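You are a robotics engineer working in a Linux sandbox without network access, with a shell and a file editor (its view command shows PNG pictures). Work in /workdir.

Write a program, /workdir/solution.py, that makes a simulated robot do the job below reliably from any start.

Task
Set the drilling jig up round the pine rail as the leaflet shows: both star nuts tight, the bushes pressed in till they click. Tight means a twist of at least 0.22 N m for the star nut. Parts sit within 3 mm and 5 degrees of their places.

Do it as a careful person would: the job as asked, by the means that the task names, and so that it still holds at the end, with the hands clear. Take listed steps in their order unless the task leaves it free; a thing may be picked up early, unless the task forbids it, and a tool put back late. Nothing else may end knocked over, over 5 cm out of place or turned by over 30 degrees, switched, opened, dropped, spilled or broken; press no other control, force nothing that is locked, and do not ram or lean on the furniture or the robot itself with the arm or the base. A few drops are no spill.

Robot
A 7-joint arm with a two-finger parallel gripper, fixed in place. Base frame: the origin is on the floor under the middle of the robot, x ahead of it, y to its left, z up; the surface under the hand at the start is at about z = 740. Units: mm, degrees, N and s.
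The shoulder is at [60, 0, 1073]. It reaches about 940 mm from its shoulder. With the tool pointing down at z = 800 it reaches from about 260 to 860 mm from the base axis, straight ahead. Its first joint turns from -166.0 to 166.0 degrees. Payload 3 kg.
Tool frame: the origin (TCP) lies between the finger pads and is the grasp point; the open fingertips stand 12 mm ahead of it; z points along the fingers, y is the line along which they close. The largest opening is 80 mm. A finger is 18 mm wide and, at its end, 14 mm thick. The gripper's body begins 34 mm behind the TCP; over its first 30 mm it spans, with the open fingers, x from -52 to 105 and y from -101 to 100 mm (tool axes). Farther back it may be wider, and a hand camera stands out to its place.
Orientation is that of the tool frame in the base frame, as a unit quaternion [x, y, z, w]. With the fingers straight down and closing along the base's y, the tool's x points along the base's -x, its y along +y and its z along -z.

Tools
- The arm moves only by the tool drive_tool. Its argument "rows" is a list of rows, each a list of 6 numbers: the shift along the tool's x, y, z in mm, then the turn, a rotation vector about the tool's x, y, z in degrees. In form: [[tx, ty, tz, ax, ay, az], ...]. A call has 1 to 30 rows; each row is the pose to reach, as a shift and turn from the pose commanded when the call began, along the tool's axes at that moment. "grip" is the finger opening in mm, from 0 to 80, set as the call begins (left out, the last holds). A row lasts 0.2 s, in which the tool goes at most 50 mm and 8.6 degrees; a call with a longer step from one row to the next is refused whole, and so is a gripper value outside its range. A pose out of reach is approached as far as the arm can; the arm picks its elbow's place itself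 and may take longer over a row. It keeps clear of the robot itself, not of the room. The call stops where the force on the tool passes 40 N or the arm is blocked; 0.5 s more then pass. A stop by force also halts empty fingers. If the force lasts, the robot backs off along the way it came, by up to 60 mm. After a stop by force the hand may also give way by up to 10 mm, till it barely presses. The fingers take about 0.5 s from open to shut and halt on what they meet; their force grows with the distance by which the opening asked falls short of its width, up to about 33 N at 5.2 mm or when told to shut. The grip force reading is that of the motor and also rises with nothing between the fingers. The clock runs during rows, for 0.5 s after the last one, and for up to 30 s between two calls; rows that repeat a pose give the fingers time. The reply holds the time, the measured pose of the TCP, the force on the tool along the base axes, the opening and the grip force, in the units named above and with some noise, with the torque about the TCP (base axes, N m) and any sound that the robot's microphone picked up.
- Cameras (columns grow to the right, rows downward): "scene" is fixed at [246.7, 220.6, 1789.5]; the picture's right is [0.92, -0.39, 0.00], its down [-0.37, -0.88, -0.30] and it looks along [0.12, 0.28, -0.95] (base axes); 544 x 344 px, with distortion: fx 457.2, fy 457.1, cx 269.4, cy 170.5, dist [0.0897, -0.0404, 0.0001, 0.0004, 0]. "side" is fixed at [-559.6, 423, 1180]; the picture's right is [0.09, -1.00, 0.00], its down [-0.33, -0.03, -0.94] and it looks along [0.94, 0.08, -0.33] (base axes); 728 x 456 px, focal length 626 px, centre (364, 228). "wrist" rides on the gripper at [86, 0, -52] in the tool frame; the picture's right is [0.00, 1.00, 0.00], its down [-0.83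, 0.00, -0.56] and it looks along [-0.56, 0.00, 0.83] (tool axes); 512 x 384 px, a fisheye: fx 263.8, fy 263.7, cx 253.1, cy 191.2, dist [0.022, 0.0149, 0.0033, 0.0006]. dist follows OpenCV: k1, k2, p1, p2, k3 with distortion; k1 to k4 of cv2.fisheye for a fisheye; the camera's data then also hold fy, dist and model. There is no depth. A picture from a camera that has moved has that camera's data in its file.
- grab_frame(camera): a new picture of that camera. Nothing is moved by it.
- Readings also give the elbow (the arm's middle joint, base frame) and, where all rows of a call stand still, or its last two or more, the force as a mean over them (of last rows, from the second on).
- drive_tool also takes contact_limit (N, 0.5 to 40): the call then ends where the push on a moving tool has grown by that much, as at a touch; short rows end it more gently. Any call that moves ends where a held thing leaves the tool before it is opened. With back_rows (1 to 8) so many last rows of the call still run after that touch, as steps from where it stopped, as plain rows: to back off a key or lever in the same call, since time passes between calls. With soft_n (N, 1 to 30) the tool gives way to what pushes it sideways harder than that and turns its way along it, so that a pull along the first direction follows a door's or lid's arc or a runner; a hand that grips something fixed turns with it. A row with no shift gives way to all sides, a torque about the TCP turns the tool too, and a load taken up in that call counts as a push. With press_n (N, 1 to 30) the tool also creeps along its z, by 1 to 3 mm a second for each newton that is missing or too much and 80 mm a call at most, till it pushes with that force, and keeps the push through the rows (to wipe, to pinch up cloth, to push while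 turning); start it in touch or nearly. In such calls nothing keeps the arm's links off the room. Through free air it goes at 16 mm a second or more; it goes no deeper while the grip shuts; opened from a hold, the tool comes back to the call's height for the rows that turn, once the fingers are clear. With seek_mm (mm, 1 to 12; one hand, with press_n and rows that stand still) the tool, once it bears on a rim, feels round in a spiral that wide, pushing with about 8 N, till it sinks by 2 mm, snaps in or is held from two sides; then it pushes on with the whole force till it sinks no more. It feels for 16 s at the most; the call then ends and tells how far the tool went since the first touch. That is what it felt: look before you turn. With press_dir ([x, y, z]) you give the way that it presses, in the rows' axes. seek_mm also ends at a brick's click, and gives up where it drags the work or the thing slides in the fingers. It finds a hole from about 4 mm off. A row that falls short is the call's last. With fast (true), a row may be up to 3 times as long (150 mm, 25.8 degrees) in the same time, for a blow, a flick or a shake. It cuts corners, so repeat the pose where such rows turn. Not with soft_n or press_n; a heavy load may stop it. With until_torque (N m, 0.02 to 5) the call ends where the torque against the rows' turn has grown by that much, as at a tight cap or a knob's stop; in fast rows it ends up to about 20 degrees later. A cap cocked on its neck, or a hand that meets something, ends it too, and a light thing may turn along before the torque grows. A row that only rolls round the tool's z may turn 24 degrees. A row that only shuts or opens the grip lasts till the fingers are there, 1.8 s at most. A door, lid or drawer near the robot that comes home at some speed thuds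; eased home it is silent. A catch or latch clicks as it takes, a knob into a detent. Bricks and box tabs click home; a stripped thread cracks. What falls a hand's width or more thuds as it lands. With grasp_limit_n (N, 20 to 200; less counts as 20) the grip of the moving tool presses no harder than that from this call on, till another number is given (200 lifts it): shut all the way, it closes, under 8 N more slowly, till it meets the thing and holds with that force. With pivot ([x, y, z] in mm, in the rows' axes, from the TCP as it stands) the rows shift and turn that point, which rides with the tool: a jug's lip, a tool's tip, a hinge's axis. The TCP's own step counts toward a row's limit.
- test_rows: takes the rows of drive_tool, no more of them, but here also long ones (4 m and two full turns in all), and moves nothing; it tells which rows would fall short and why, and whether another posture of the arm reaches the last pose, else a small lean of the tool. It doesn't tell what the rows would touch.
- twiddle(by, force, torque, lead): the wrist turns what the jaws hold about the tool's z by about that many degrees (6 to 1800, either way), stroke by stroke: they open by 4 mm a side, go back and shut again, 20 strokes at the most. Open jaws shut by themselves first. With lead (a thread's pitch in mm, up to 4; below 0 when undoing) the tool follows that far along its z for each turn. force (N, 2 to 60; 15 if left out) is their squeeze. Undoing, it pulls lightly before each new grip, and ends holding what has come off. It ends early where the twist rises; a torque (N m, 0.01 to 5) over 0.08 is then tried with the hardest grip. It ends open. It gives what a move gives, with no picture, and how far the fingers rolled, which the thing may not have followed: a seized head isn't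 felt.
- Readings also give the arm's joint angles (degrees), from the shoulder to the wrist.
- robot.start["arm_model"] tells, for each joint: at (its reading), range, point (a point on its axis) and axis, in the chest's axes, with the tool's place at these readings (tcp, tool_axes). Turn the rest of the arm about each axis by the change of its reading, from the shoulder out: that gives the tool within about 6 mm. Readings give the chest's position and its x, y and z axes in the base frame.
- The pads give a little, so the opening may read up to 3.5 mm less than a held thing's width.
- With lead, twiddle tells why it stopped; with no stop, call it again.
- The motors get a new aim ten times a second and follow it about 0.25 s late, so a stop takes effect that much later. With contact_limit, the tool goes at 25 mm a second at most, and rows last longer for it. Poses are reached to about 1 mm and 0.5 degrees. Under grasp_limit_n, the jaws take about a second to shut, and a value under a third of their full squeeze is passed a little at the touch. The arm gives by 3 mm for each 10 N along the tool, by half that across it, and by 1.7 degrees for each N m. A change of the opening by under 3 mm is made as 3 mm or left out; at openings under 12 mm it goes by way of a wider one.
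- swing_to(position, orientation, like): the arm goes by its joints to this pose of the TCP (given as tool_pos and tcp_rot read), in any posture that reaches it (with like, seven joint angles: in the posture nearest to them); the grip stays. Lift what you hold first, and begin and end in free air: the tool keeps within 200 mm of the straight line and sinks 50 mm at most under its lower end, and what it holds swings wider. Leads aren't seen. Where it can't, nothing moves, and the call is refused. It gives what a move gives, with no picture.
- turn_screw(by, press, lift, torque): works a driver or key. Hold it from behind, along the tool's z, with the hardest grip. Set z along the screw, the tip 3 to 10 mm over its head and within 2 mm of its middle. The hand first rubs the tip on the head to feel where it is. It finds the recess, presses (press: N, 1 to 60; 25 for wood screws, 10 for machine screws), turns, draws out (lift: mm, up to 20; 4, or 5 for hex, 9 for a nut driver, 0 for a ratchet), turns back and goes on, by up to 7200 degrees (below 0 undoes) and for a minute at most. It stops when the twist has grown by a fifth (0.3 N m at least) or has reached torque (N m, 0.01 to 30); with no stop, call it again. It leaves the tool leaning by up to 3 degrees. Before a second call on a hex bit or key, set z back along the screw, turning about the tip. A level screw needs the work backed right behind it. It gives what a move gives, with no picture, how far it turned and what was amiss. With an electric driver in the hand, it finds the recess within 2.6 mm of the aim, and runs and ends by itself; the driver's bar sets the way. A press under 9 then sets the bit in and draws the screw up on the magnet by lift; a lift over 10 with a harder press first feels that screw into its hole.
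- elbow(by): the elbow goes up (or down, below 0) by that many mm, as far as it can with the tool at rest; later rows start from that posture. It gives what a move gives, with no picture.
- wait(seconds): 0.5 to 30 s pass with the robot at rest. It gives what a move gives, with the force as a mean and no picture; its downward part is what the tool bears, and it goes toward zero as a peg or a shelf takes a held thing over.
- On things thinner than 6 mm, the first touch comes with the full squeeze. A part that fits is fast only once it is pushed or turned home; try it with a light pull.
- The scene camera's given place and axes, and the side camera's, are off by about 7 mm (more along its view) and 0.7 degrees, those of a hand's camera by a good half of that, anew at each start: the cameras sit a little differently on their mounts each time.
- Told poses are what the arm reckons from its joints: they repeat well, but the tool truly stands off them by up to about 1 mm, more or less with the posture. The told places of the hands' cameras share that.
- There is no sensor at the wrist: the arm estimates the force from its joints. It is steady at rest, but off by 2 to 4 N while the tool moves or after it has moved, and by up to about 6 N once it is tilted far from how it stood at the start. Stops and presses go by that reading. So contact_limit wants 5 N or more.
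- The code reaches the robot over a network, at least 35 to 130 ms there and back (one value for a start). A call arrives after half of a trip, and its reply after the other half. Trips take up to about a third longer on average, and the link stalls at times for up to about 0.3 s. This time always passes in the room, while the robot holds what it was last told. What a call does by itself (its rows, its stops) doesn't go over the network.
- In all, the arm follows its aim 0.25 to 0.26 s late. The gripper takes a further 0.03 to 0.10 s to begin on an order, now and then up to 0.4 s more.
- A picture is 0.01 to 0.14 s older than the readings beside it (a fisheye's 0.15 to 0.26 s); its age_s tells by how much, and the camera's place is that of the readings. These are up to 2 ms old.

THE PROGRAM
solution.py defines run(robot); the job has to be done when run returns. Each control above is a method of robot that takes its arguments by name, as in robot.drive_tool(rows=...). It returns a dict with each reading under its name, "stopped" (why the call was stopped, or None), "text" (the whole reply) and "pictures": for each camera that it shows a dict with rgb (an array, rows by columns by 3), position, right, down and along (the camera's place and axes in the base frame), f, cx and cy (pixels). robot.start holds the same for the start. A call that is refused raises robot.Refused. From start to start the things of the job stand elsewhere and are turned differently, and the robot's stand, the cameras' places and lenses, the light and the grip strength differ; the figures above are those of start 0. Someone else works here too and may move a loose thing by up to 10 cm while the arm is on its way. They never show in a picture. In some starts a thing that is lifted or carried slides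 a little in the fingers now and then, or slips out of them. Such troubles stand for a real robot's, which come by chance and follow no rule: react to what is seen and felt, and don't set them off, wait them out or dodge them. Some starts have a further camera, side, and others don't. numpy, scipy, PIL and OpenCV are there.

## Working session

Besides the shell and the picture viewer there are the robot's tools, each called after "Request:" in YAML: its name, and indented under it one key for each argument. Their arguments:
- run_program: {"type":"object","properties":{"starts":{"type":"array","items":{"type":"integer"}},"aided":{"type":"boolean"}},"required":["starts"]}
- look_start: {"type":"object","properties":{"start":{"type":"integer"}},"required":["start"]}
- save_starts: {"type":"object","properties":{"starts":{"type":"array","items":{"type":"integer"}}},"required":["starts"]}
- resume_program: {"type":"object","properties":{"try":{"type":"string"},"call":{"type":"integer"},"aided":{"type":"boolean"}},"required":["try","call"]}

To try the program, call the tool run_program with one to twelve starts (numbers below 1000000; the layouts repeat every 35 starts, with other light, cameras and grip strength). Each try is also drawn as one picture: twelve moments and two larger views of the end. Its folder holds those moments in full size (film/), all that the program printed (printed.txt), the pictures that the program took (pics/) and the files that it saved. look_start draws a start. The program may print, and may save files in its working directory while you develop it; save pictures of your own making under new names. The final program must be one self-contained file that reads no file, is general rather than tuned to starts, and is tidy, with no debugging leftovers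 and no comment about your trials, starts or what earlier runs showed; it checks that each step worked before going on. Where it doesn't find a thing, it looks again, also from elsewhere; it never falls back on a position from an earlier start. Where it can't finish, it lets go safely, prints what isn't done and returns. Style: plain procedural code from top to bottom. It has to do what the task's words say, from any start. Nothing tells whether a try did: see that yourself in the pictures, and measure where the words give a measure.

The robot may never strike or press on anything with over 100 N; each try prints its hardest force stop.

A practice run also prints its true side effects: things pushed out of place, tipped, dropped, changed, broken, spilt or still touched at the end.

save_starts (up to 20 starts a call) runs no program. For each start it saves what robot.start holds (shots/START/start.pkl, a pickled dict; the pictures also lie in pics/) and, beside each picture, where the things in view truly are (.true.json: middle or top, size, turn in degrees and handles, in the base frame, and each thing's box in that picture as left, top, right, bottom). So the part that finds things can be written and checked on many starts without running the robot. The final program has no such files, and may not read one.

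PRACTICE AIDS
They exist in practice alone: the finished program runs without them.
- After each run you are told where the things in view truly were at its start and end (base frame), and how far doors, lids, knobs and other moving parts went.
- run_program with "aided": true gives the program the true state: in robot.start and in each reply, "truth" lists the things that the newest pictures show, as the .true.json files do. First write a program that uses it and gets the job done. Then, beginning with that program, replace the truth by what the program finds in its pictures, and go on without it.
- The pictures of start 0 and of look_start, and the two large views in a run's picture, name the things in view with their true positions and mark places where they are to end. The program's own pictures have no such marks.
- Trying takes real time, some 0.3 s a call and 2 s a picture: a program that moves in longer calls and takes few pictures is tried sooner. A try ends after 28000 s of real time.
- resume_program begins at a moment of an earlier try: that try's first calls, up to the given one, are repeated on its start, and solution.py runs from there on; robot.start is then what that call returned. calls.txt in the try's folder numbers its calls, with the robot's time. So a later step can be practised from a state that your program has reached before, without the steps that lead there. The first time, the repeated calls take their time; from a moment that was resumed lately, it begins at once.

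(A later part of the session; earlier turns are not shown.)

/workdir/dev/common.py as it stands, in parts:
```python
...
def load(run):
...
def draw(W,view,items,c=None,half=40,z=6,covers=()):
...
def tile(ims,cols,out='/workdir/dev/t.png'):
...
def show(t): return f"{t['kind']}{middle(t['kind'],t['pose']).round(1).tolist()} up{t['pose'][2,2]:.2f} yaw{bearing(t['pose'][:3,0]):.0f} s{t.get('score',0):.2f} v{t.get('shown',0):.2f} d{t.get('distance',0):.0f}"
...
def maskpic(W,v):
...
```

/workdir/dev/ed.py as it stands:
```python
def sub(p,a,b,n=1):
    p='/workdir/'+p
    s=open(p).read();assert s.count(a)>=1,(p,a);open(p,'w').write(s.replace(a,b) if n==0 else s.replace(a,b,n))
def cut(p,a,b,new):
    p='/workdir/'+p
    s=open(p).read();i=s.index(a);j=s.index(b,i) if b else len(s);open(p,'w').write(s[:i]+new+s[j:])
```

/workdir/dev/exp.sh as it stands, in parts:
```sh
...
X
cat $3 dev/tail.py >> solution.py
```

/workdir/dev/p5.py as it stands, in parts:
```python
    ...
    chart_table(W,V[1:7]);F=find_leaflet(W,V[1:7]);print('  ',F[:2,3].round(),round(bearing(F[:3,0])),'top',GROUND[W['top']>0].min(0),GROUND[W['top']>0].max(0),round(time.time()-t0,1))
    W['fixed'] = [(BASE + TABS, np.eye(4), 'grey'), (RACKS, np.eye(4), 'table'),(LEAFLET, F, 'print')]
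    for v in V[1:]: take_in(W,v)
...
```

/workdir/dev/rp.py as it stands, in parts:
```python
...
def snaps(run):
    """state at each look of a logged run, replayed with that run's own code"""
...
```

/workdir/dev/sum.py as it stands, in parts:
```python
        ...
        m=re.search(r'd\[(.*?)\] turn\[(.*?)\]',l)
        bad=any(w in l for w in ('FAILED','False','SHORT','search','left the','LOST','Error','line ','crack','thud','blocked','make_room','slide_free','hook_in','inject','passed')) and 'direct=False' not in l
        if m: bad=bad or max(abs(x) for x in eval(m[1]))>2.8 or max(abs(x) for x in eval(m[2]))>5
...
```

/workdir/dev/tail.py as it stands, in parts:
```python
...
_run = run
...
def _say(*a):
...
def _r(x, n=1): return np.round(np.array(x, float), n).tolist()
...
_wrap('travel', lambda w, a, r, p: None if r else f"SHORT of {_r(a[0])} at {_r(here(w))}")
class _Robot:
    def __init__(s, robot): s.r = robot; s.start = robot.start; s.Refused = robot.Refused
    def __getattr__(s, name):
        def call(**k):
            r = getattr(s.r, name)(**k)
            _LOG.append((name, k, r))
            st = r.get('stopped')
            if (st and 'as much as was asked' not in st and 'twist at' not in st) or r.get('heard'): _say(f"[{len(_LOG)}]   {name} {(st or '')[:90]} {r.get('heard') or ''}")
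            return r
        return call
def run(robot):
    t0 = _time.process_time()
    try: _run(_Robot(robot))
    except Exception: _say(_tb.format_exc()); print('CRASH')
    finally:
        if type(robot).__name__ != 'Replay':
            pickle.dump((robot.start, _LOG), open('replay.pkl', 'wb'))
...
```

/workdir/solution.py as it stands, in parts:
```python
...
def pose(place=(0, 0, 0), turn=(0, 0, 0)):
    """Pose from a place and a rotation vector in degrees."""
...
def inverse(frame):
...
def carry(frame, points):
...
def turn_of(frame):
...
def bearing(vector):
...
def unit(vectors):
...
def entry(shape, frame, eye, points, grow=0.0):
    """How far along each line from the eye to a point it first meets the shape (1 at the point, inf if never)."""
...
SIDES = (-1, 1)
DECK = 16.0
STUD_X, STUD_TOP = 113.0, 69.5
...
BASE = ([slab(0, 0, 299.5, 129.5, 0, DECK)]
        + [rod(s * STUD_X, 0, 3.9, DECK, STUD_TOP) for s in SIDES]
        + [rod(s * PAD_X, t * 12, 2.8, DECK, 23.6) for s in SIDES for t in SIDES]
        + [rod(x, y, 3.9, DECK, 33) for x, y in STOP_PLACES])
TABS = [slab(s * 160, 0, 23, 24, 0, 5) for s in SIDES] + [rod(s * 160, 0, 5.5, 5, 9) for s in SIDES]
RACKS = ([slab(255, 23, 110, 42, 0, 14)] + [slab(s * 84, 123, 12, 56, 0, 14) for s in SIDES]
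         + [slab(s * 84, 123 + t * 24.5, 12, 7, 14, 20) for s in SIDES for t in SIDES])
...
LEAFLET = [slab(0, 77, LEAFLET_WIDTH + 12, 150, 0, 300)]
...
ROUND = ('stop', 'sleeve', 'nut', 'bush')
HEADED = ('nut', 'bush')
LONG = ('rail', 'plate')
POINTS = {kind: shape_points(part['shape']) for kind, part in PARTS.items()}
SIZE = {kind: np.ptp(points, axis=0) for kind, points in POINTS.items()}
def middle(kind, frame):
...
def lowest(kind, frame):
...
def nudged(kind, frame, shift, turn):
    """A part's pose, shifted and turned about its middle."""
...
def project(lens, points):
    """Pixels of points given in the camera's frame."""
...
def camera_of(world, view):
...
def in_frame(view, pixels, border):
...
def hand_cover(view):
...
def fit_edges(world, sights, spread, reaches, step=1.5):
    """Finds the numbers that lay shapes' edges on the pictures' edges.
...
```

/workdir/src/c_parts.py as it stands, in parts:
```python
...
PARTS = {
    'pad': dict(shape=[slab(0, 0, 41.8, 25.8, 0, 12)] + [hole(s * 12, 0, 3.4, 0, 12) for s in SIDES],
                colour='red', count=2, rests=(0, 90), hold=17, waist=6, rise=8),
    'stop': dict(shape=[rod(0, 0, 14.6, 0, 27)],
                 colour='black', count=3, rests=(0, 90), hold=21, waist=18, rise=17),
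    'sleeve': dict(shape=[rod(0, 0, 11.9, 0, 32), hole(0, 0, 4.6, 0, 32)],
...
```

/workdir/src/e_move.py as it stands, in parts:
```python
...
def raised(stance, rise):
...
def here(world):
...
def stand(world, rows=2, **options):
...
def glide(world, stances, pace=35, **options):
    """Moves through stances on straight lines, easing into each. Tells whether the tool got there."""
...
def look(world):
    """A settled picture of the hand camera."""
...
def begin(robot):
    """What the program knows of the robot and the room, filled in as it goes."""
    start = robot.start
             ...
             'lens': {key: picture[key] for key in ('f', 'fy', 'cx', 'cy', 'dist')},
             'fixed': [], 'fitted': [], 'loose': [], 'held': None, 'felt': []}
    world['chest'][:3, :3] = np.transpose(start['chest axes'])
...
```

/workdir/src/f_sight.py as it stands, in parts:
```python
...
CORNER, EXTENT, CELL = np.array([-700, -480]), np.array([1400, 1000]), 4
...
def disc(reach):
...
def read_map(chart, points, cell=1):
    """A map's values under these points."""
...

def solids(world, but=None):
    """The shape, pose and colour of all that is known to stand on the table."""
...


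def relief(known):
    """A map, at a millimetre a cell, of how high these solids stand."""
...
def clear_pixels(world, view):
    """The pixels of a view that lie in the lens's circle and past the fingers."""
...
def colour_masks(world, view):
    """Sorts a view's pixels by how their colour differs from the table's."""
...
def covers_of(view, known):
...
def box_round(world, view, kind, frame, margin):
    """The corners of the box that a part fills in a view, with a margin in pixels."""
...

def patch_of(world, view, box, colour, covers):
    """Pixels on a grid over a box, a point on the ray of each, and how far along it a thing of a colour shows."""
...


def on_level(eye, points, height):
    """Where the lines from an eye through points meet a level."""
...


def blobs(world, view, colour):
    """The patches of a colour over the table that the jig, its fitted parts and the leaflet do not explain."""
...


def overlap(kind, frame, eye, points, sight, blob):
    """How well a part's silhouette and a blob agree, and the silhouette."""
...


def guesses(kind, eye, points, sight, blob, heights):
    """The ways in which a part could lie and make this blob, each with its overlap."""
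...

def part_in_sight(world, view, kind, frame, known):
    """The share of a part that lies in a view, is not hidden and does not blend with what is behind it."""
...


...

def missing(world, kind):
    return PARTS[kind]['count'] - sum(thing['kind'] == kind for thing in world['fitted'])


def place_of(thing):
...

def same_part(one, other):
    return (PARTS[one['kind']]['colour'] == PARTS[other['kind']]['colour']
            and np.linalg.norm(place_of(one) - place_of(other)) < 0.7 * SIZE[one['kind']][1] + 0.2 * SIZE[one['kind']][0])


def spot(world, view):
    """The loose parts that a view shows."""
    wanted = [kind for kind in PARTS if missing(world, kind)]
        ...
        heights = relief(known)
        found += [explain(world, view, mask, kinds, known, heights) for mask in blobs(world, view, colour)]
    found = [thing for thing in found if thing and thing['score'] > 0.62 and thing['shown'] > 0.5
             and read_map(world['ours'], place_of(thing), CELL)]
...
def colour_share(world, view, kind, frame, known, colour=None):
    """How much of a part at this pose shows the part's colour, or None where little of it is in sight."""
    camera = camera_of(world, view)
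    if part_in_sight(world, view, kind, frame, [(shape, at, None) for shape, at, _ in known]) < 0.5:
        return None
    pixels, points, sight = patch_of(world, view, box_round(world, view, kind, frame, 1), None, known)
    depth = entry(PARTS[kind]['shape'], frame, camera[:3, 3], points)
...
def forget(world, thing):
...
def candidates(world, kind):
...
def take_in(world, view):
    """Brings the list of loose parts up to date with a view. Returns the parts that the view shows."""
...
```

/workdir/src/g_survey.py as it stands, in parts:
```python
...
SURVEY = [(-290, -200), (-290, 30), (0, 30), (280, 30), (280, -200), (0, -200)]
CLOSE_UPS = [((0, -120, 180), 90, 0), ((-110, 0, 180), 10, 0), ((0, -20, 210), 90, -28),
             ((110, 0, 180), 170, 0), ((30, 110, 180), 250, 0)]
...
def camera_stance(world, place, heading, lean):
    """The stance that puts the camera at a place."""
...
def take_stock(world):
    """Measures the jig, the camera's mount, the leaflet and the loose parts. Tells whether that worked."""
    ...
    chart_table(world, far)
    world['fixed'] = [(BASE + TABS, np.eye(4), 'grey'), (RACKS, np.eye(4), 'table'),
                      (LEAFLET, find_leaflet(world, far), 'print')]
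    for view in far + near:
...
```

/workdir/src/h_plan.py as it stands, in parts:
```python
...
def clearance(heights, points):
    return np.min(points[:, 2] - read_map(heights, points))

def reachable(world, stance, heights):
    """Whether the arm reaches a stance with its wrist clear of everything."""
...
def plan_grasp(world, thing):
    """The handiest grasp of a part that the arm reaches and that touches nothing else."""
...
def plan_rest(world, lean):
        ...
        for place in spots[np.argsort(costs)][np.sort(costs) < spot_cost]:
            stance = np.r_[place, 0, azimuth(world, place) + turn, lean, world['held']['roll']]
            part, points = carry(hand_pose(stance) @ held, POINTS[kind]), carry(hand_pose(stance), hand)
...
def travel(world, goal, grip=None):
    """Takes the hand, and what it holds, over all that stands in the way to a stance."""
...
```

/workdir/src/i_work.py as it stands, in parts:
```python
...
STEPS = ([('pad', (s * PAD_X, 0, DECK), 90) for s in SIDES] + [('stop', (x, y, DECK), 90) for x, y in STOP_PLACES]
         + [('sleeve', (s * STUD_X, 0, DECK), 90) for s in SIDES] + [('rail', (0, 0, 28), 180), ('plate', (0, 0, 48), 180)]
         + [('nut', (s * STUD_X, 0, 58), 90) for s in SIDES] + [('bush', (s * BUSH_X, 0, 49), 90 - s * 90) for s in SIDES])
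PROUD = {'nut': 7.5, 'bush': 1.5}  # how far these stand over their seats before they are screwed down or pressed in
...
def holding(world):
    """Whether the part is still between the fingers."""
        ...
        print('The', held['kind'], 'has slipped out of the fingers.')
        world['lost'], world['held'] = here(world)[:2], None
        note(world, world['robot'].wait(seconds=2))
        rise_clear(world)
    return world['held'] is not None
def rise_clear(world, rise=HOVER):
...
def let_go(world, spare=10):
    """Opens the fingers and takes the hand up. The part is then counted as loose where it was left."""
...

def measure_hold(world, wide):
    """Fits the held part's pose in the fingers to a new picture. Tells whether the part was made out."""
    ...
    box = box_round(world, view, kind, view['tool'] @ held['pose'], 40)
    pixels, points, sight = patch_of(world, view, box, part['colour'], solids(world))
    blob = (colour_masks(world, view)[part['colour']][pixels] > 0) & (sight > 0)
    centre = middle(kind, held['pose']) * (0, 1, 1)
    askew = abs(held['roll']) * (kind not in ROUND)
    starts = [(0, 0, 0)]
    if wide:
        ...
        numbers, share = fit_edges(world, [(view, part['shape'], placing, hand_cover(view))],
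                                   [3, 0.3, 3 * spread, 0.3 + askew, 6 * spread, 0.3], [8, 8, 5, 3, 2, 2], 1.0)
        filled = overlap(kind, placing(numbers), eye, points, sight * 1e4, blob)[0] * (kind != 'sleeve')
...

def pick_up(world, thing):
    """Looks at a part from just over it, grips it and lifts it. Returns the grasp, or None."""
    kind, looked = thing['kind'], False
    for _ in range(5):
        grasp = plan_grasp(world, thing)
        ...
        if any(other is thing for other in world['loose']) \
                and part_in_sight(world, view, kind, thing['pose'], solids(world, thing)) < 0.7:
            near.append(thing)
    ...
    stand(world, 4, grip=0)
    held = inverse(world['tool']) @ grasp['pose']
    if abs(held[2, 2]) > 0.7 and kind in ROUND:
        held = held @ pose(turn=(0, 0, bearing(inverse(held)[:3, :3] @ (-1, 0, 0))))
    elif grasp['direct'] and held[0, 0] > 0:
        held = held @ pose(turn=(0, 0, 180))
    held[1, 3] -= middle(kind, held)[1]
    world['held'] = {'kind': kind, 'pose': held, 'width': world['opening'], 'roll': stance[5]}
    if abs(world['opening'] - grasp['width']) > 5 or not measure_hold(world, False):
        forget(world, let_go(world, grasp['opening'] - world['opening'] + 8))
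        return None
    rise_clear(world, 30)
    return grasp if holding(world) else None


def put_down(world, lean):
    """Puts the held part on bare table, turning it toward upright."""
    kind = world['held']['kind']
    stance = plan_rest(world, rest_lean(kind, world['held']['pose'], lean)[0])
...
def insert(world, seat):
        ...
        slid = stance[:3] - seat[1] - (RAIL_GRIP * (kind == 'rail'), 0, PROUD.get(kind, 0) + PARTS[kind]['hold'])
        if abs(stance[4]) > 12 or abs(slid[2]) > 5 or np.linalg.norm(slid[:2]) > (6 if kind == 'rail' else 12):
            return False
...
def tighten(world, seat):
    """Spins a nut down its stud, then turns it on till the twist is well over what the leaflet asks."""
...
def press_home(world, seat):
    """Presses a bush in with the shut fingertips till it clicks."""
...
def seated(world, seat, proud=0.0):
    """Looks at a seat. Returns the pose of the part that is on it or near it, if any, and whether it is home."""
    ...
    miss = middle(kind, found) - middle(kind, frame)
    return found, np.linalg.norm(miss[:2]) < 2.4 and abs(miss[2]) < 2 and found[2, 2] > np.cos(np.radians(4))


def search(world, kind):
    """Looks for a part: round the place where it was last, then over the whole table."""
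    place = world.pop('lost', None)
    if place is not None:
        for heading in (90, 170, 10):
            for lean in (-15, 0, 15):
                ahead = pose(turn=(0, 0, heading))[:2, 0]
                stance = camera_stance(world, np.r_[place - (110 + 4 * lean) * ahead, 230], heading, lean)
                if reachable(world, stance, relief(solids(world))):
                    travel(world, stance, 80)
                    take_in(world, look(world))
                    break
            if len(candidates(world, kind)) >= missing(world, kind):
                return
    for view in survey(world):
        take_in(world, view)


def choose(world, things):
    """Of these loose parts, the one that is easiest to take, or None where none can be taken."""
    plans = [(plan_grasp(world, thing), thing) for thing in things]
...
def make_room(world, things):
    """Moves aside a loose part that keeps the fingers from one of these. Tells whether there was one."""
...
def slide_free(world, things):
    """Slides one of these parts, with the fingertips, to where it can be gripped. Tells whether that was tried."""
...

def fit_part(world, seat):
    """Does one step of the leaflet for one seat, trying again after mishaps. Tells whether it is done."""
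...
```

```bash
cd /workdir && sed -i "s/'hook_in',//" dev/sum.py && python3 dev/sum.py 024 150 | sed 's/; the commanded pose is now the measured one//'; python3 dev/slips.py 024
```

```text
== 024_start12 [26 39s] calibrate: share 0.97 mount [88.1, -1.7, -64.4] z0 741.1  [108.0, 256.0] 3 cpu 36
== 024_start13 [25 41s] calibrate: share 0.95 mount [87.4, -3.5, -51.7] z0 740.3  [-79.0, 225.0] -1 cpu 40
   [223]   drive_tool stopped in row 5: the held thing left the tool 
   [225 552s] pick_up: nut[297.1, -195.6, 14.0] up1.00 yaw8 s0.96 FAILED
   [227 555s] search: nut[327.1, -207.7, 17.5] up0.00 yaw67 s0.93
   [246]   drive_tool stopped in row 5: the held thing left the tool 
   [248 597s] pick_up: nut[360.4, -119.0, 15.8] up0.99 yaw-41 s0.70 FAILED
   [250 601s] search: nut[363.8, -117.7, 14.0] up1.00 yaw19 s0.95
== 024_start16 [27 40s] calibrate: share 0.98 mount [87.1, 0.5, -51.7] z0 740.8  [46.0, 262.0] 1 cpu 40
   [346]   drive_tool stopped in row 2: the force on the tool passed its limit at 40 N (the readings are from af snap
== 024_start17 [28 41s] calibrate: share 0.96 mount [86.4, 4.0, -57.1] z0 740.3  [-138.0, 202.0] -9 cpu 48
   [58 101s] pick_up: pad[-114.8, -192.4, 6.0] up1.00 yaw111 s1.02 FAILED
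   [60 103s] search: pad[-55.6, -137.4, 6.0] up1.00 yaw115 s1.00
   [124]   drive_tool stopped in row 5: the held thing left the tool 
   [126 208s] pick_up: stop[288.2, 109.2, 13.5] up1.00 yaw-0 s1.02 FAILED
   [128 209s] search: stop[282.7, 110.2, 13.5] up1.00 yaw-0 s1.01
   [186 327s] seated: sleeve False [-0.6, 1.1, 2.1] tilt 1.2
== 024_start18 [28 43s] calibrate: share 0.98 mount [82.8, -1.0, -52.8] z0 740.0  [59.0, 235.0] 2 cpu 38
== 024_start19 [28 42s] calibrate: share 0.97 mount [85.2, -0.9, -53.4] z0 741.0  [-11.0, 230.0] -9 cpu 33
== 024_start20 [25 39s] calibrate: share 0.99 mount [88.6, 0.2, -53.4] z0 739.6  [-46.0, 240.0] -5 cpu 40
   [228 547s] pick_up: nut[228.0, 269.4, 14.0] up1.00 yaw-8 s0.97 FAILED
   [230 551s] search: nut[227.4, 268.7, 14.0] up1.00 yaw-8 s0.97
   [232 556s] pick_up: nut[227.4, 268.7, 14.0] up1.00 yaw-8 s0.97 FAILED
   [234 560s] search: nut[227.3, 268.3, 14.0] up1.00 yaw-9 s0.98
== 024_start3 [26 39s] calibrate: share 0.98 mount [84.4, -1.0, -58.9] z0 740.1  [-81.0, 254.0] -3 cpu 46
   [91]   drive_tool stopped in row 4: the held thing left the tool 
   [91 173s] travel: SHORT of [62.2, 38.1, 63.5, 90.0, 0.5, -0.1] at [-266.6, 148.2, 100.0, -228.7, 0.1, 0.2]
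   [93 177s] insert: False LOST
   [95 180s] search: stop[374.8, -58.9, 13.5] up1.00 yaw-0 s1.01; stop[-326.0, 125.1, 14.5] up0.00 yaw158 s1.00
   [104]   drive_tool stopped in row 9: the held thing left the tool 
   [104 198s] travel: SHORT of [62.1, 37.5, 63.5, -270.0, 0.2, -0.1] at [215.8, -11.0, 120.6, 89.7, -0.1, -0.1]
   [106 202s] insert: False LOST
   [108 204s] search: stop[-326.0, 125.1, 14.5] up0.00 yaw158 s1.00; stop[214.0, -19.1, 14.5] up0.00 yaw97 s0.96
   [115 217s] measure_hold: True d[2.8, 0.2, -3.2] turn[0.0, -0.3, 0.1] open 28.9
   [299 688s] measure_hold: True d[-0.0, -0.0, 3.9] turn[-0.1, 2.1, 0.0] open 35.1
   [340]   drive_tool stopped in row 5: the held thing left the tool 
   [342 899s] pick_up: bush[177.0, -162.8, 11.5] up1.00 yaw0 s0.92 FAILED
   [344 900s] search: bush[224.3, -44.9, 11.5] up1.00 yaw0 s0.97; bush[175.4, -162.3, 11.5] up1.00 yaw-0 s0.96
024_start13 | [223] w35 +2calls 1.6s xy1 z30 | [246] w35 +2calls 1.4s xy1 z30
024_start17 | [124] w29 +2calls 1.4s xy0 z30
024_start3 | [91] w30 +3calls 3.2s xy28 z79 | [104] w29 +3calls 4.1s xy165 z99 | [340] w23 +2calls 1.4s xy0 z30
```

```bash
cd /workdir && grep -v measure_hold runs/024_start20/trace.txt | cut -c1-150 | grep -A8 "^\[228"; cat > dev/q9.py <<'E'
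exec(open('/workdir/dev/rp.py').read())
np.set_printoptions(suppress=True,linewidth=200)
S,log=snaps('runs/024_start20');ims=[]
for s in S:
    if s['i'] in (228,232):
        W,v=s['w'],s['view'];t=[t for t in W['loose'] if t['kind']=='nut' and place_of(t)[1]>200][0]
        print(here(W).round(),[show(t) for t in take_in(W,v)],plan_grasp(W,t) and plan_grasp(W,t)['stance'].round())
        ims+=[draw(W,v,[(PARTS['nut']['shape'],t['pose'])],None,80,1),maskpic(W,v)]
tile(ims[:2],2)
E
python3 dev/q9.py
```

```text
[228 547s] pick_up: nut[228.0, 269.4, 14.0] up1.00 yaw-8 s0.97 FAILED
[230 551s] search: nut[227.4, 268.7, 14.0] up1.00 yaw-8 s0.97
[232 556s] pick_up: nut[227.4, 268.7, 14.0] up1.00 yaw-8 s0.97 FAILED
[234 560s] search: nut[227.3, 268.3, 14.0] up1.00 yaw-9 s0.98
[241 573s] pick_up: nut[227.3, 268.3, 14.0] up1.00 yaw-9 s0.98 -> [227.3, 268.3, 26.0, 171.0, 20.0, 0.0] direct=False m7 cost 122
[245 585s] put_down: [299.6, 120.4, 85.0, 77.1, 20.0, 0.4]
[253 596s] pick_up: nut[299.5, 120.6, 14.2] up1.00 yaw78 s0.70 -> [299.6, 119.9, 26.0, 77.7, 0.0, 0.0] direct=True m7 cost 2
[257 602s] insert: True off [0.2, 1.2, -0.3, 0.2, 0.1, -0.2]
[275 784s] tighten: True [113.1, 0.4, 84.0, -249.4, -0.0, -0.2]
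[ 227.  272.   86. -188.   20.   -0.] ['bush[227.1, 264.3, 11.8] up0.00 yaw115 s0.63 v1.00 d138'] [228. 269.  26. 172.  20.   0.]
[ 228.  268.   86. -188.   20.    0.] ['bush[230.0, 263.3, 11.8] up0.00 yaw141 s0.66 v1.00 d137'] [227. 269.  26. 172.  20.   0.]
```

View /workdir/dev/t.png

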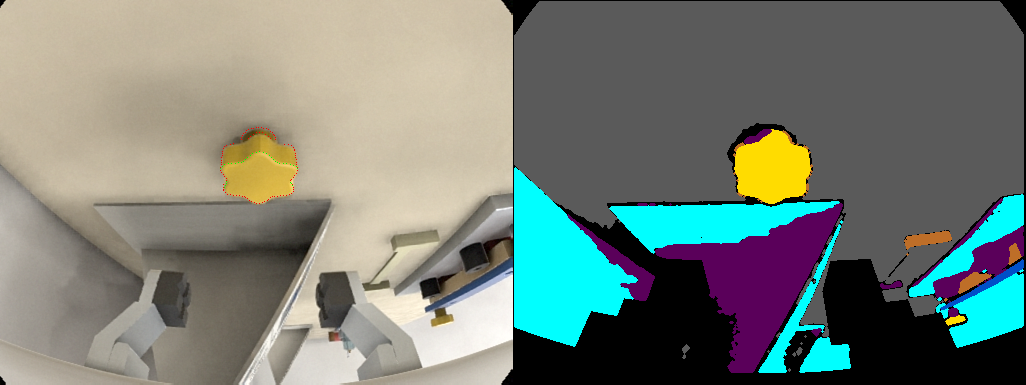

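```bash
cd /workdir && python3 - <<'E'
exec(open('/workdir/dev/ed.py').read())
F='src/f_sight.py'
cut(F,"def patch_of(","def on_level(",'''def patch_of(world, view, box, known, alike=()):
    """Pixels on a grid over a box, a point on the ray of each, and how far along that ray a thing can show.

    Nothing can be made out in front of solids whose colour is alike.
    """
    rows, columns = view['image'].shape[:2]
    step = 1 + int(np.sqrt(np.prod(box[1] - box[0])) / 55)
    low, high = np.maximum(box[0], 0).astype(int), np.minimum(box[1], (columns, rows)).astype(int)
    pixels = np.s_[low[1]:max(high[1], low[1]):step, low[0]:max(high[0], low[0]):step]
    camera = camera_of(world, view)
    points = carry(camera, world['rays'][pixels])
    sight = np.where(clear_pixels(world, view)[pixels], 1e4, 0)
    for shape, frame, tint in known:
        depth = entry(shape, frame, camera[:3, 3], points, 1.5 if tint in alike else 0)
        sight = np.where(depth < np.inf, 0, sight) if tint in alike else np.minimum(sight, depth + 3)
    return pixels, points, sight


def blends(colour):
    """The colours that a part of this colour is lost against."""
    return (colour, 'print', 'deck') if colour == 'grey' else (colour, 'print')


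''')
cut(F,"def blobs(","def overlap(",'''def blobs(world, view, mask, alike):
    """The patches of a mask that lie over the table and that no fixed solid of a colour alike explains."""
    camera = camera_of(world, view)
    where = np.nonzero(mask)
    points = carry(camera, world['rays'][where])
    keep = read_map(world['top'], on_level(camera[:3, 3], points, DECK), CELL) > 0
    for shape, frame, tint in solids(dict(world, loose=[])):
        if tint in alike:
            keep[keep] = entry(shape, frame, camera[:3, 3], points[keep], 1.5) == np.inf
    mask = np.zeros_like(mask)
    mask[where] = keep
    mask = cv2.morphologyEx(mask, cv2.MORPH_OPEN, disc(1))
    return [cv2.drawContours(np.zeros_like(mask), [outline], 0, 1, cv2.FILLED)
            for outline in cv2.findContours(mask, cv2.RETR_EXTERNAL, cv2.CHAIN_APPROX_SIMPLE)[0]
            if cv2.contourArea(outline) > 40]


''')
cut(F,"def part_in_sight(","def missing(",'''def tumbled_guesses(kind, eye, points, sight, blob):
    """The ways in which a part could lean on something and make this blob, each with its overlap."""
    rays = unit(points - eye)
    aim = unit(rays[blob].mean(0))
    along = bearing(np.linalg.eigh(np.cov(on_level(eye, points[blob], 30)[:, :2].T))[1][:, 1])
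    if kind in ROUND:
        turns = range(0, 360, 24), [0], range(15, 180 if kind in HEADED else 91, 15)
    elif kind in LONG:
        turns = along + np.array([-6, 0, 6]), range(-24, 25, 8), range(-75, 91, 15)
    else:
        turns = along + np.arange(0, 180, 30), range(-80, 81, 20), range(-60, 91, 30)
    for yaw, pitch, roll in itertools.product(*turns):
        frame = pose(turn=(0, 0, yaw)) @ pose(turn=(0, pitch, 0)) @ pose(turn=(roll, 0, 0))
        line = on_level(eye, eye + aim, 45) - eye
        for _ in range(4):
            frame[:3, 3] += eye + line - middle(kind, frame)
            score, shown = overlap(kind, frame, eye, points, sight, blob)
            if score < 0.15:
                break
            reach = np.linalg.norm(line) * np.sqrt(shown.sum() / blob.sum())
            line = reach * unit(unit(line) + aim - unit(rays[shown].mean(0)))
        if -5 < lowest(kind, frame) < STUD_TOP:
            yield score, kind, frame


def part_in_sight(world, view, kind, frame, known, alike=()):
    """The share of a part that lies in a view, is not hidden and does not blend with what is behind it."""
    camera = camera_of(world, view)
    points = carry(frame, POINTS[kind])
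    shown = in_frame(view, project(world['lens'], carry(inverse(camera), points)), 3)
    shown &= entry(*hand_cover(view)[0], camera[:3, 3], points, 1.5) > 1
    for shape, cover_frame, tint in known:
        depth = entry(shape, cover_frame, camera[:3, 3], points, -1.0)
        shown &= depth > (1e3 if tint in alike and tint != 'print' else 0.99)
    return shown.mean()


def refine(world, view, kind, frame, known, free):
    """Lays a guess on a view's edges, keeping it level unless it is free. Returns the pose and the share met."""
    spread = [4, 4, 4, 10, 10, 12] if free else [4, 4, 12]
    step = 0.8 + np.linalg.norm(middle(kind, frame) - camera_of(world, view)[:3, 3]) / 250

    def placing(numbers):
        return nudged(kind, frame, *(np.split(numbers, 2) if free else (np.r_[numbers[:2], 0], (0, 0, numbers[2]))))
    numbers, share = fit_edges(world, [(view, PARTS[kind]['shape'], placing, covers_of(view, known))],
                               spread, [5, 5, 3, 3, 2, 2] if free else [5, 3, 2, 2], step)
    return placing(numbers), share


def explain(world, view, mask, kinds, known, heights, alike):
    """The part that best explains a blob, with its pose, a score up to 1, its distance and its share in sight."""
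    eye = camera_of(world, view)[:3, 3]
    left, top, wide, high = cv2.boundingRect(mask)
    box = np.array([[left, top], [left + wide, top + high]]) + np.outer(SIDES, [4 + 0.4 * max(wide, high)] * 2)
    pixels, points, sight = patch_of(world, view, box, known, alike)
    blob = mask[pixels] > 0
    if blob.sum() < 12:
        return None
    lying = [option for kind in kinds for option in guesses(kind, eye, points, sight, blob, heights)]
    earlier = [(overlap(thing['kind'], thing['pose'], eye, points, sight, blob)[0] + 0.03, thing['kind'], thing['pose'])
               for thing in world['loose'] if thing['kind'] in kinds]
    lying = sorted(lying + earlier, key=lambda option: -option[0])
    slid = [(score, kind, frame @ pose((along, 0, 0))) for score, kind, frame in lying[:1] if kind in LONG
            for along in (-12, -8, -4, 4, 8, 12)]
    options = [option + (False,) for option in lying[:4] + [o for o in lying if o[2][2, 2] > 0.95][:1] + slid
               if option[0] > max(0.45, lying[0][0] - 0.2)]
    for kind in world['dropped'] & set(kinds):
        if read_map(heights, on_level(eye, points, 15)).any():
            leaning = sorted(tumbled_guesses(kind, eye, points, sight, blob), key=lambda option: -option[0])
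            options += [option + (True,) for option in leaning[:10] + earlier + lying[:2] if option[0] > 0.45]
    things = []
    for _, kind, frame, free in options:
        frame, share = refine(world, view, kind, frame, known, free)
        score = 0.55 * overlap(kind, frame, eye, points, sight, blob)[0] + 0.45 * share + 0.02 * (frame[2, 2] > 0.95)
        if free:
            score -= 0.05 + max(0, np.mean(clearances(heights, carry(frame, POINTS[kind])) < -3) - 0.05)
        if kind == 'sleeve' and frame[2, 2] < 0.95:
            score -= max(0, 0.4 - (colour_share(world, view, kind, frame, known, 'steel') or 0))
        things.append({'kind': kind, 'pose': frame, 'score': score,
                       'distance': np.linalg.norm(middle(kind, frame) - eye),
                       'shown': part_in_sight(world, view, kind, frame, known, alike)})
    return max(things, key=lambda thing: thing['score'], default=None)


''')
sub(F,'''def solids(world''','''def clearances(heights, points):
    """How far these points stand over a map of heights."""
    return points[..., 2] - read_map(heights, points)


def solids(world''')
sub(F,'''        found += [explain(world, view, mask, kinds, known, heights) for mask in blobs(world, view, colour)]
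''','''        masks = [(colour_masks(world, view)[name], blends(colour))
                 for name in (('grey', 'steel') if colour == 'grey' else (colour,))]
        found += [explain(world, view, blob, kinds, known, heights, alike)
                  for mask, alike in masks for blob in blobs(world, view, mask, alike)]
''')
sub(F,"if part_in_sight(world, view, kind, frame, [(shape, at, None) for shape, at, _ in known]) < 0.5:","if part_in_sight(world, view, kind, frame, known) < 0.5:")
sub(F,"box_round(world, view, kind, frame, 1), None, known)","box_round(world, view, kind, frame, 1), known)")
cut(F,"def same_part(","def spot(",'''def same_part(one, other):
    length, width, _ = SIZE[one['kind']]
    return (PARTS[one['kind']]['colour'] == PARTS[other['kind']]['colour']
            and np.linalg.norm(place_of(one) - place_of(other)) < 0.7 * width + 0.2 * length)


''')
sub('src/h_plan.py',"    return np.min(points[:, 2] - read_map(heights, points))","    return clearances(heights, points).min()")
sub('src/g_survey.py',"""[(BASE + TABS, np.eye(4), 'grey'), (RACKS, np.eye(4), 'table'),
                      (LEAFLET""","""[(BASE[:1], np.eye(4), 'deck'), (BASE[1:] + TABS, np.eye(4), 'grey'),
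                      (RACKS, np.eye(4), 'table'), (LEAFLET""")
sub('src/e_move.py',"'held': None, 'felt': []}","'held': None, 'felt': [], 'dropped': set()}")
W='src/i_work.py'
sub(W,"patch_of(world, view, box, part['colour'], solids(world))","patch_of(world, view, box, solids(world), blends(part['colour']))")
sub(W,"part_in_sight(world, view, kind, thing['pose'], solids(world, thing)) < 0.7","part_in_sight(world, view, kind, thing['pose'], solids(world, thing), blends(colour)) < 0.7")
sub(W,"    kind, looked = thing['kind'], False\n","    kind, colour, looked = thing['kind'], PARTS[thing['kind']]['colour'], False\n")
sub(W,"        world['lost'], world['held'] = here(world)[:2], None\n","        world['lost'], world['held'] = here(world)[:2], None\n        world['dropped'].add(held['kind'])\n")
sub(W,"def measure_hold(world, wide):","def measure_hold(world, wide, askew=0.0):")
sub(W,"    askew = abs(held['roll']) * (kind not in ROUND)\n","")
sub(W,"[3, 0.3, 3 * spread, 0.3 + askew, 6 * spread, 0.3]","[3, 0.3, 3 * spread, 0.3 + askew, 6 * spread, 0.3 + askew]")
cut(W,"    held = inverse(world['tool']) @ grasp['pose']","def put_down(",'''    held = inverse(world['tool']) @ grasp['pose']
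    if abs(held[2, 2]) > 0.7 and kind in ROUND:
        held = held @ pose(turn=(0, 0, bearing(inverse(held)[:3, :3] @ (-1, 0, 0))))
    elif grasp['direct'] and held[0, 0] > 0:
        held = held @ pose(turn=(0, 0, 180))
    held[1, 3] -= middle(kind, held)[1]
    world['held'] = {'kind': kind, 'pose': held, 'width': world['opening']}
    askew = np.linalg.norm(turn_of(inverse(held) @ squared(kind, held)))
    if abs(world['opening'] - grasp['width']) > 5 or not measure_hold(world, False, askew):
        forget(world, let_go(world, grasp['opening'] - world['opening'] + 8))
        return None
    world['held']['pose'] = squared(kind, world['held']['pose'])
    rise_clear(world, 30)
    return grasp if holding(world) else None


''')
sub(W,"def pick_up(",'''def squared(kind, held):
    """A held part's pose once the flat pads have turned it square to them."""
    closing = held[1, :3] * (np.abs(held[1, :3]) == np.abs(held[1, :3]).max())
    if kind in ROUND and closing[2] == 0:
        closing = held[1, :3] * (1, 1, 0)
    return nudged(kind, held, 0, np.degrees(np.cross(held[:3, :3] @ unit(closing), (0, 1, 0))))


def pick_up(''')
sub('src/h_plan.py',"lean, world['held']['roll']]","lean, 0]")
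sub(W,"""        if abs(stance[4]) > 12 or abs(slid[2]) > 5 or np.linalg.norm(slid[:2]) > (6 if kind == 'rail' else 12):""",
"""        if abs(stance[4]) > (4 if kind == 'nut' else 12) or abs(slid[2]) > 5 \\
                or np.linalg.norm(slid[:2]) > (6 if kind == 'rail' else 12):""")
cut(W,"def search(","def choose(",'''def search(world, kind):
    """Looks for the parts of a kind: round the place where one was last, over the table, then round the jig."""
    spots = [((x, y, 330), 90, (-22, -12, 0, 10)) for x, y in SURVEY]
    spots += [(place, heading, (lean, 0)) for place, heading, lean in CLOSE_UPS]
    if 'lost' in world:
        place = world.pop('lost')
        spots[:0] = [(np.r_[place - 80 * pose(turn=(0, 0, heading))[:2, 0], 230], heading, (-15, 0, 15))
                     for heading in (90, 170, 10)]
    for place, heading, leans in spots:
        stances = [camera_stance(world, place, heading, lean) for lean in leans]
        stance = next((stance for stance in stances if reachable(world, stance, relief(solids(world)))), None)
        if stance is not None:
            travel(world, stance, 80)
            take_in(world, look(world))
        if sum(thing['score'] > 0.8 for thing in candidates(world, kind)) >= missing(world, kind):
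            return
    world['dropped'].add(kind)


''')
sub(W,"""    return found, np.linalg.norm(miss[:2]) < 2.4 and abs(miss[2]) < 2 and found[2, 2] > np.cos(np.radians(4))""",
"""    return found, (np.linalg.norm(miss[:2]) < 2.4 and abs(miss[2]) < (4 if kind == 'sleeve' else 2)
                   and found[2, 2] > np.cos(np.radians(4)))""")
cut(W,"def fit_part(",None,'''def fetch(world, kind):
    """Takes up a loose part of a kind, clearing the way to it if need be. Returns the grasp, or None."""
    if len(candidates(world, kind)) < missing(world, kind):
        search(world, kind)
    things = candidates(world, kind)[:missing(world, kind)]
    thing = choose(world, things)
    if thing is not None:
        return pick_up(world, thing)
    if not make_room(world, things) and not slide_free(world, things):
        world['loose'] = [other for other in world['loose'] if other['kind'] != kind]
        world['patience'] -= 4
    return None


def fit_part(world, seat):
    """Does one step of the leaflet for one seat, trying again after mishaps. Tells whether it is done."""
    kind, world['patience'] = seat[0], 20
    while world['patience'] > 0:
        world['patience'] -= 1
        grasp = fetch(world, kind)
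        if grasp is None:
            continue
        world['heard'] = ''
        placed = grasp['direct'] and insert(world, seat)
        if not placed and world['held']:
            put_down(world, grasp['stance'][4])
            continue
        if not placed and np.linalg.norm(world['lost'] - seat[1][:2]) > 45:
            continue
        done = kind != 'nut' or (placed and tighten(world, seat))
        if placed:
            forget(world, let_go(world))
        if kind == 'bush':
            done = seated(world, seat, PROUD[kind])[1] and press_home(world, seat)
        found, home = seated(world, seat)
        if done and home:
            world['fitted'].append({'kind': kind, 'pose': found})
            world['loose'] = [thing for thing in world['loose'] if not same_part(thing, world['fitted'][-1])]
            world['dropped'].discard(kind)
            world.pop('lost', None)
            return True
        world['dropped'].add(kind)
        if found is not None:
            world['loose'].append({'kind': kind, 'pose': found, 'score': 0.9, 'shown': 1, 'distance': 150})
    return False


def run(robot):
    world = begin(robot)
    left = list(STEPS)
    try:
        if take_stock(world) or take_stock(world):
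            while left and fit_part(world, left[0]):
                left.pop(0)
        else:
            print('The jig was not found.')
    except robot.Refused as refusal:
        print('The robot refused a move:', refusal)
    if world['held']:
        put_down(world, here(world)[4])
    glide(world, [raised(here(world), max(0, 220 - here(world)[2]))], grip=80)
    print('Not done: ' + ', '.join(seat[0] for seat in left) + '.' if left else 'The jig is set up.')
''')
# dev tail: fault injection
sub('dev/tail.py',"class _Robot:",'''_INJECT = globals().get('_INJECT', 0)
if _INJECT:
    _insert, _seen = insert, set()
    def insert(world, seat):
        rng = world.setdefault('rng', np.random.default_rng(int(abs(world['robot'].start['tool_pos'][1]) * 10) + _INJECT))
        if seat not in _seen and seat[0] in _KINDS:
            _seen.add(seat)
            at = np.array([rng.uniform(-140, 140), rng.uniform(-60, 80)]) * ((0.4, 1) if seat[0] in LONG else (1, 1))
            travel(world, np.r_[at, rng.uniform(100, 120) + 15 * (seat[0] in HEADED), seat[2] + rng.uniform(-25, 25), 0, 0])
            if holding(world):
                stand(world, 2, grip=min(80, world['opening'] + 7)); _say(f'[{len(_LOG)}] inject {seat[0]} at {_r(here(world), 0)}')
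                holding(world); return False
        return _insert(world, seat)
class _Robot:''')
sub('dev/tail.py',"    try: _run(_Robot(robot))","    if _INJECT: globals()['_KINDS'] = _GROUPS[int(abs(robot.start['tool_pos'][1]) * 10) % len(_GROUPS)]\n    try: _run(_Robot(robot))")
E
cat > mk.sh <<'E'
#!/bin/sh
cd /workdir
if [ "$1" = clean ]; then cat src/*.py > solution.py; else (cat src/*.py; echo; echo "$1"; cat dev/tail.py) > solution.py; fi
python3 -c "import ast;ast.parse(open('solution.py').read())" && wc -l solution.py
E
cat >> dev/rp.py <<'E'
_snaps=snaps
def snaps(run):
    S,log=_snaps(run)
    for s in S:
        w=s['w'];w.setdefault('dropped',set())
        if len(w['fixed'])==3: w['fixed']=[(BASE[:1],np.eye(4),'deck'),(BASE[1:]+TABS,np.eye(4),'grey')]+w['fixed'][1:]
    return S,log
E
sed -i "s/W\['fixed'\] = \[(BASE + TABS, np.eye(4), 'grey'),/W['fixed'] = [(BASE[:1],np.eye(4),'deck'),(BASE[1:] + TABS, np.eye(4), 'grey'),/" dev/p5.py
python3 dev/q9.py; python3 dev/p5.py 2>&1 | grep -v -E "plan|top|^[0-9]" | cut -c1-230
```

```text
[ 227.  272.   86. -188.   20.   -0.] ['nut[227.2, 269.2, 14.0] up1.00 yaw-8 s0.96 v1.00 d136'] None
[ 228.  268.   86. -188.   20.    0.] ['nut[227.4, 269.1, 14.0] up1.00 yaw-8 s0.95 v1.00 d137'] None
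```

```bash
cd /workdir && python3 dev/p5.py 2>&1 | grep -v -E "plan|top \[|^[0-9]" | cut -c1-230; python3 - <<'E'
import pickle
print([(s,int(abs(pickle.load(open(f'/workdir/shots/{s}/start.pkl','rb'))['tool_pos'][1])*10)%4) for s in range(22,35)])
E
./mk.sh "_INJECT=1;_GROUPS=[('pad','stop','nut'),('sleeve','bush'),('rail','bush','pad'),('plate','nut','stop')]"
```

```text
   pad:1.7/1.01 pad:1.0/1.02 stop:0.5/0.97 stop:0.4/1.01 stop:2.4/1.00 rail:1.2/1.00 sleeve:2.7/0.96 sleeve:1.2/0.98 plate:2.4/1.03 bush:0.7/0.93 bush:0.5/0.91 nut:1.6/0.99 nut:0.4/0.96 14.7
   pad:0.7/0.98 pad:1.3/0.97 stop:3.1/0.99 stop:1.8/1.00 stop:1.5/0.99 rail:0.6/1.02 sleeve:0.5/0.93 sleeve:1.8/0.98 plate:1.4/1.04 bush:2.1/0.91LYING bush:2.7/0.92 nut:1.7/1.00 nut:2.2/1.03 13.9
   pad:1.9/1.01 pad:1.0/1.01 stop:1.1/1.02 stop:1.7/0.98 stop:2.0/1.02 rail:1.7/1.03 sleeve:1.6/0.97 sleeve:1.9/0.99 plate:1.3/1.03 bush:2.1/0.98 bush:1.6/1.01 nut:2.8/0.97 nut:2.3/0.99 14.9
   pad:1.5/0.99 pad:0.9/0.99 stop:1.1/1.00 stop:1.3/1.02 stop:1.8/1.02 rail:1.7/0.99 sleeve:3.4/0.96 sleeve:2.1/0.96 plate:0.5/1.04 bush:0.9/0.93 bush:1.0/0.98 nut:1.6/1.00 nut:1.5/0.99 13.0
   pad:1.4/0.98 pad:1.1/1.00 stop:1.1/0.97 stop:1.2/0.97 stop:1.0/1.00 rail:0.8/1.00 sleeve:0.6/0.93 sleeve:0.4/0.84 plate:0.7/1.03 bush:1.2/0.94 bush:1.0/0.93 nut:0.4/1.00 nut:0.9/1.00 13.8
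   pad:1.6/1.01 pad:1.5/0.98 stop:1.3/0.99 stop:1.3/0.98 stop:2.7/1.00 rail:1.3/1.00 sleeve:0.5/0.93 sleeve:2.9/0.91 plate:0.7/1.03 bush:0.6/0.98 bush:1.1/0.92 nut:1.1/0.99 nut:1.3/0.97 14.5
[(22, 0), (23, 3), (24, 2), (25, 2), (26, 0), (27, 3), (28, 1), (29, 3), (30, 3), (31, 2), (32, 3), (33, 3), (34, 1)]
1688 solution.py
```

Request:
run_program:
  starts: [22,23,25,28]

```text
start 22: the program ran to its end; ended at 900 s after 553 calls; force stops 16, the hardest at 48 N; side effects: none; picture: runs/025_start22/film.png
truly, at the start (base frame, mm): rest pad middle [550.0, 182.0, 746.0], turned 4.0 degrees; rest pad middle [727.0, 189.0, 746.0], turned 11.0 degrees; round locating stop middle [670.0, -219.0, 753.0], turned 40.0 degrees; round locating stop middle [771.0, -237.0, 753.0], turned -79.0 degrees; round locating stop middle [816.0, 249.0, 753.0], turned -157.0 degrees; pine rail blank middle [384.0, 162.0, 750.0], turned -108.0 degrees; spacer sleeve middle [613.0, 297.0, 756.0], turned 80.0 degrees; spacer sleeve middle [783.0, -11.0, 756.0], turned 161.0 degrees; drill plate middle [705.0, -45.0, 759.0], turned -90.0 degrees; drill bush middle [509.0, -291.0, 751.0], turned -80.0 degrees; drill bush middle [764.0, -85.0, 751.0], turned -91.0 degrees; star nut middle [617.0, -374.0, 754.0], turned 23.0 degrees; star nut middle [403.0, -340.0, 754.0], turned 178.0 degrees
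truly, at the end (base frame, mm): rest pad middle [582.0, 17.0, 762.0], turned -91.0 degrees; rest pad middle [582.0, -107.0, 762.0], turned -90.0 degrees; round locating stop middle [682.0, -307.0, 755.0], turned 63.0 degrees; round locating stop middle [620.0, 17.0, 769.0], turned -138.0 degrees; round locating stop middle [620.0, -107.0, 769.0], turned -172.0 degrees; pine rail blank middle [384.0, 162.0, 750.0], turned -108.0 degrees; spacer sleeve middle [613.0, 297.0, 756.0], turned 80.0 degrees; spacer sleeve middle [783.0, -11.0, 756.0], turned 161.0 degrees; drill plate middle [705.0, -45.0, 759.0], turned -90.0 degrees; drill bush middle [509.0, -291.0, 751.0], turned -80.0 degrees; drill bush middle [764.0, -85.0, 751.0], turned -91.0 degrees; star nut middle [617.0, -374.0, 754.0], turned 23.0 degrees; star nut middle [403.0, -340.0, 754.0], turned 178.0 degrees; jig leaflet middle [936.0, -20.0, 873.0], turned -92.0 degrees
The pad has slipped out of the fingers.
The pad has slipped out of the fingers.
The pad has slipped out of the fingers.
The pad has slipped out of the fingers.
The stop has slipped out of the fingers.
The stop has slipped out of the fingers.
The stop has slipped out of the fingers.
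Not done: stop, sleeve, sleeve, rail, plate, nut, nut, bush, bush.

start 23: the program ran to its end; ended at 602 s after 289 calls; force stops 0; side effects: none; picture: runs/025_start23/film.png
truly, at the start (base frame, mm): rest pad middle [516.0, 180.0, 746.0], turned 145.0 degrees; rest pad middle [787.0, 236.0, 746.0], turned -38.0 degrees; round locating stop middle [449.0, -339.0, 753.0], turned -28.0 degrees; round locating stop middle [586.0, -350.0, 753.0], turned -149.0 degrees; round locating stop middle [661.0, 241.0, 753.0], turned 44.0 degrees; pine rail blank middle [438.0, 252.0, 750.0], turned 92.0 degrees; spacer sleeve middle [473.0, -62.0, 756.0], turned 110.0 degrees; spacer sleeve middle [567.0, 362.0, 756.0], turned 98.0 degrees; drill plate middle [705.0, 5.0, 759.0], turned -90.0 degrees; drill bush middle [738.0, -161.0, 751.0], turned -158.0 degrees; drill bush middle [546.0, -300.0, 751.0], turned -90.0 degrees; star nut middle [761.0, -269.0, 754.0], turned -147.0 degrees; star nut middle [677.0, -213.0, 754.0], turned 157.0 degrees
truly, at the end (base frame, mm): rest pad middle [582.0, -57.0, 762.0], turned 91.0 degrees; rest pad middle [582.0, 67.0, 762.0], turned -90.0 degrees; round locating stop middle [621.0, 67.0, 769.0], turned -12.0 degrees; round locating stop middle [544.0, 5.0, 769.0], turned 87.0 degrees; round locating stop middle [620.0, -57.0, 769.0], turned 139.0 degrees; pine rail blank middle [582.0, 5.0, 778.0], turned 91.0 degrees; spacer sleeve middle [582.0, 118.0, 772.0], turned 110.0 degrees; spacer sleeve middle [582.0, -108.0, 772.0], turned 35.0 degrees; drill plate middle [497.0, -60.0, 753.0], turned -90.0 degrees; drill bush middle [738.0, -161.0, 751.0], turned -158.0 degrees; drill bush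 middle [546.0, -300.0, 751.0], turned -90.0 degrees; star nut middle [761.0, -269.0, 754.0], turned -147.0 degrees; star nut middle [677.0, -213.0, 754.0], turned 157.0 degrees
The stop has slipped out of the fingers.
The stop has slipped out of the fingers.
The stop has slipped out of the fingers.
The plate has slipped out of the fingers.
Not done: plate, nut, nut, bush, bush.

start 25: the program ran to its end; ended at 408 s after 220 calls; force stops 0; side effects: none; picture: runs/025_start25/film.png
truly, at the start (base frame, mm): rest pad middle [446.0, -89.0, 746.0], turned -177.0 degrees; rest pad middle [801.0, 208.0, 746.0], turned 36.0 degrees; round locating stop middle [673.0, -349.0, 753.0], turned -178.0 degrees; round locating stop middle [739.0, -430.0, 753.0], turned 174.0 degrees; round locating stop middle [538.0, 159.0, 753.0], turned 179.0 degrees; pine rail blank middle [758.0, 366.0, 750.0], turned 10.0 degrees; spacer sleeve middle [774.0, 135.0, 756.0], turned 143.0 degrees; spacer sleeve middle [443.0, 244.0, 756.0], turned -134.0 degrees; drill plate middle [705.0, -45.0, 759.0], turned -90.0 degrees; drill bush middle [452.0, -148.0, 751.0], turned -50.0 degrees; drill bush middle [657.0, -249.0, 751.0], turned -137.0 degrees; star nut middle [427.0, -418.0, 754.0], turned 37.0 degrees; star nut middle [384.0, -251.0, 754.0], turned -109.0 degrees
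truly, at the end (base frame, mm): rest pad middle [582.0, -107.0, 762.0], turned -90.0 degrees; rest pad middle [582.0, 17.0, 762.0], turned 90.0 degrees; round locating stop middle [620.0, 17.0, 769.0], turned -178.0 degrees; round locating stop middle [543.0, -45.0, 769.0], turned -170.0 degrees; round locating stop middle [620.0, -107.0, 769.0], turned 179.0 degrees; pine rail blank middle [666.0, -75.0, 762.0], turned 90.0 degrees; spacer sleeve middle [582.0, 68.0, 772.0], turned 128.0 degrees; spacer sleeve middle [582.0, -158.0, 772.0], turned 166.0 degrees; drill plate middle [707.0, -45.0, 759.0], turned -89.0 degrees; drill bush middle [452.0, -148.0, 751.0], turned -50.0 degrees; drill bush middle [657.0, -249.0, 751.0], turned -137.0 degrees; star nut middle [427.0, -418.0, 754.0], turned 37.0 degrees; star nut middle [384.0, -251.0, 754.0], turned -109.0 degrees; lock ring middle [647.0, 488.0, 748.0], turned -90.0 degrees; thumb nut middle [557.0, 495.0, 747.0], turned -90.0 degrees; filter bowl middle [647.0, 575.0, 791.0], turned -90.0 degrees
The pad has slipped out of the fingers.
The pad has slipped out of the fingers.
The pad has slipped out of the fingers.
The pad has slipped out of the fingers.
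The rail has slipped out of the fingers.
Not done: rail, plate, nut, nut, bush, bush.

start 28: the program ran to its end; ended at 1247 s after 523 calls; force stops 0; side effects: jig bush1 on the floor; picture: runs/025_start28/film.png
truly, at the start (base frame, mm): rest pad middle [424.0, -22.0, 746.0], turned 33.0 degrees; rest pad middle [674.0, 252.0, 746.0], turned 147.0 degrees; round locating stop middle [392.0, -257.0, 753.0], turned 120.0 degrees; round locating stop middle [444.0, -204.0, 753.0], turned 99.0 degrees; round locating stop middle [738.0, 120.0, 753.0], turned 71.0 degrees; pine rail blank middle [553.0, 237.0, 750.0], turned -116.0 degrees; spacer sleeve middle [659.0, 111.0, 756.0], turned -27.0 degrees; spacer sleeve middle [416.0, 174.0, 756.0], turned 127.0 degrees; drill plate middle [705.0, -95.0, 759.0], turned -90.0 degrees; drill bush middle [475.0, -472.0, 751.0], turned 88.0 degrees; drill bush middle [755.0, -393.0, 751.0], turned -44.0 degrees; star nut middle [700.0, -279.0, 754.0], turned 175.0 degrees; star nut middle [489.0, -359.0, 754.0], turned -155.0 degrees
truly, at the end (base frame, mm): rest pad middle [582.0, -33.0, 762.0], turned 89.0 degrees; rest pad middle [582.0, -157.0, 762.0], turned 91.0 degrees; round locating stop middle [544.0, -95.0, 769.0], turned 120.0 degrees; round locating stop middle [621.0, -33.0, 769.0], turned 100.0 degrees; round locating stop middle [621.0, -157.0, 769.0], turned 74.0 degrees; pine rail blank middle [583.0, -96.0, 778.0], turned -90.0 degrees; spacer sleeve middle [582.0, -208.0, 772.0], turned -34.0 degrees; spacer sleeve middle [582.0, 18.0, 772.0], turned 66.0 degrees; drill plate middle [582.0, -95.0, 793.0], turned -90.0 degrees; drill bush middle [131.0, -1563.0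, 12.0], turned -157.0 degrees; drill bush middle [582.0, -25.0, 801.0], turned 46.0 degrees; star nut middle [582.0, 18.0, 812.0], turned 81.0 degrees; star nut middle [582.0, -208.0, 812.0], turned 141.0 degrees; jig leaflet middle [877.0, -8.0, 873.0], turned -89.0 degrees
The sleeve has slipped out of the fingers.
The sleeve has slipped out of the fingers.
The bush has slipped out of the fingers.
Not done: bush.
```

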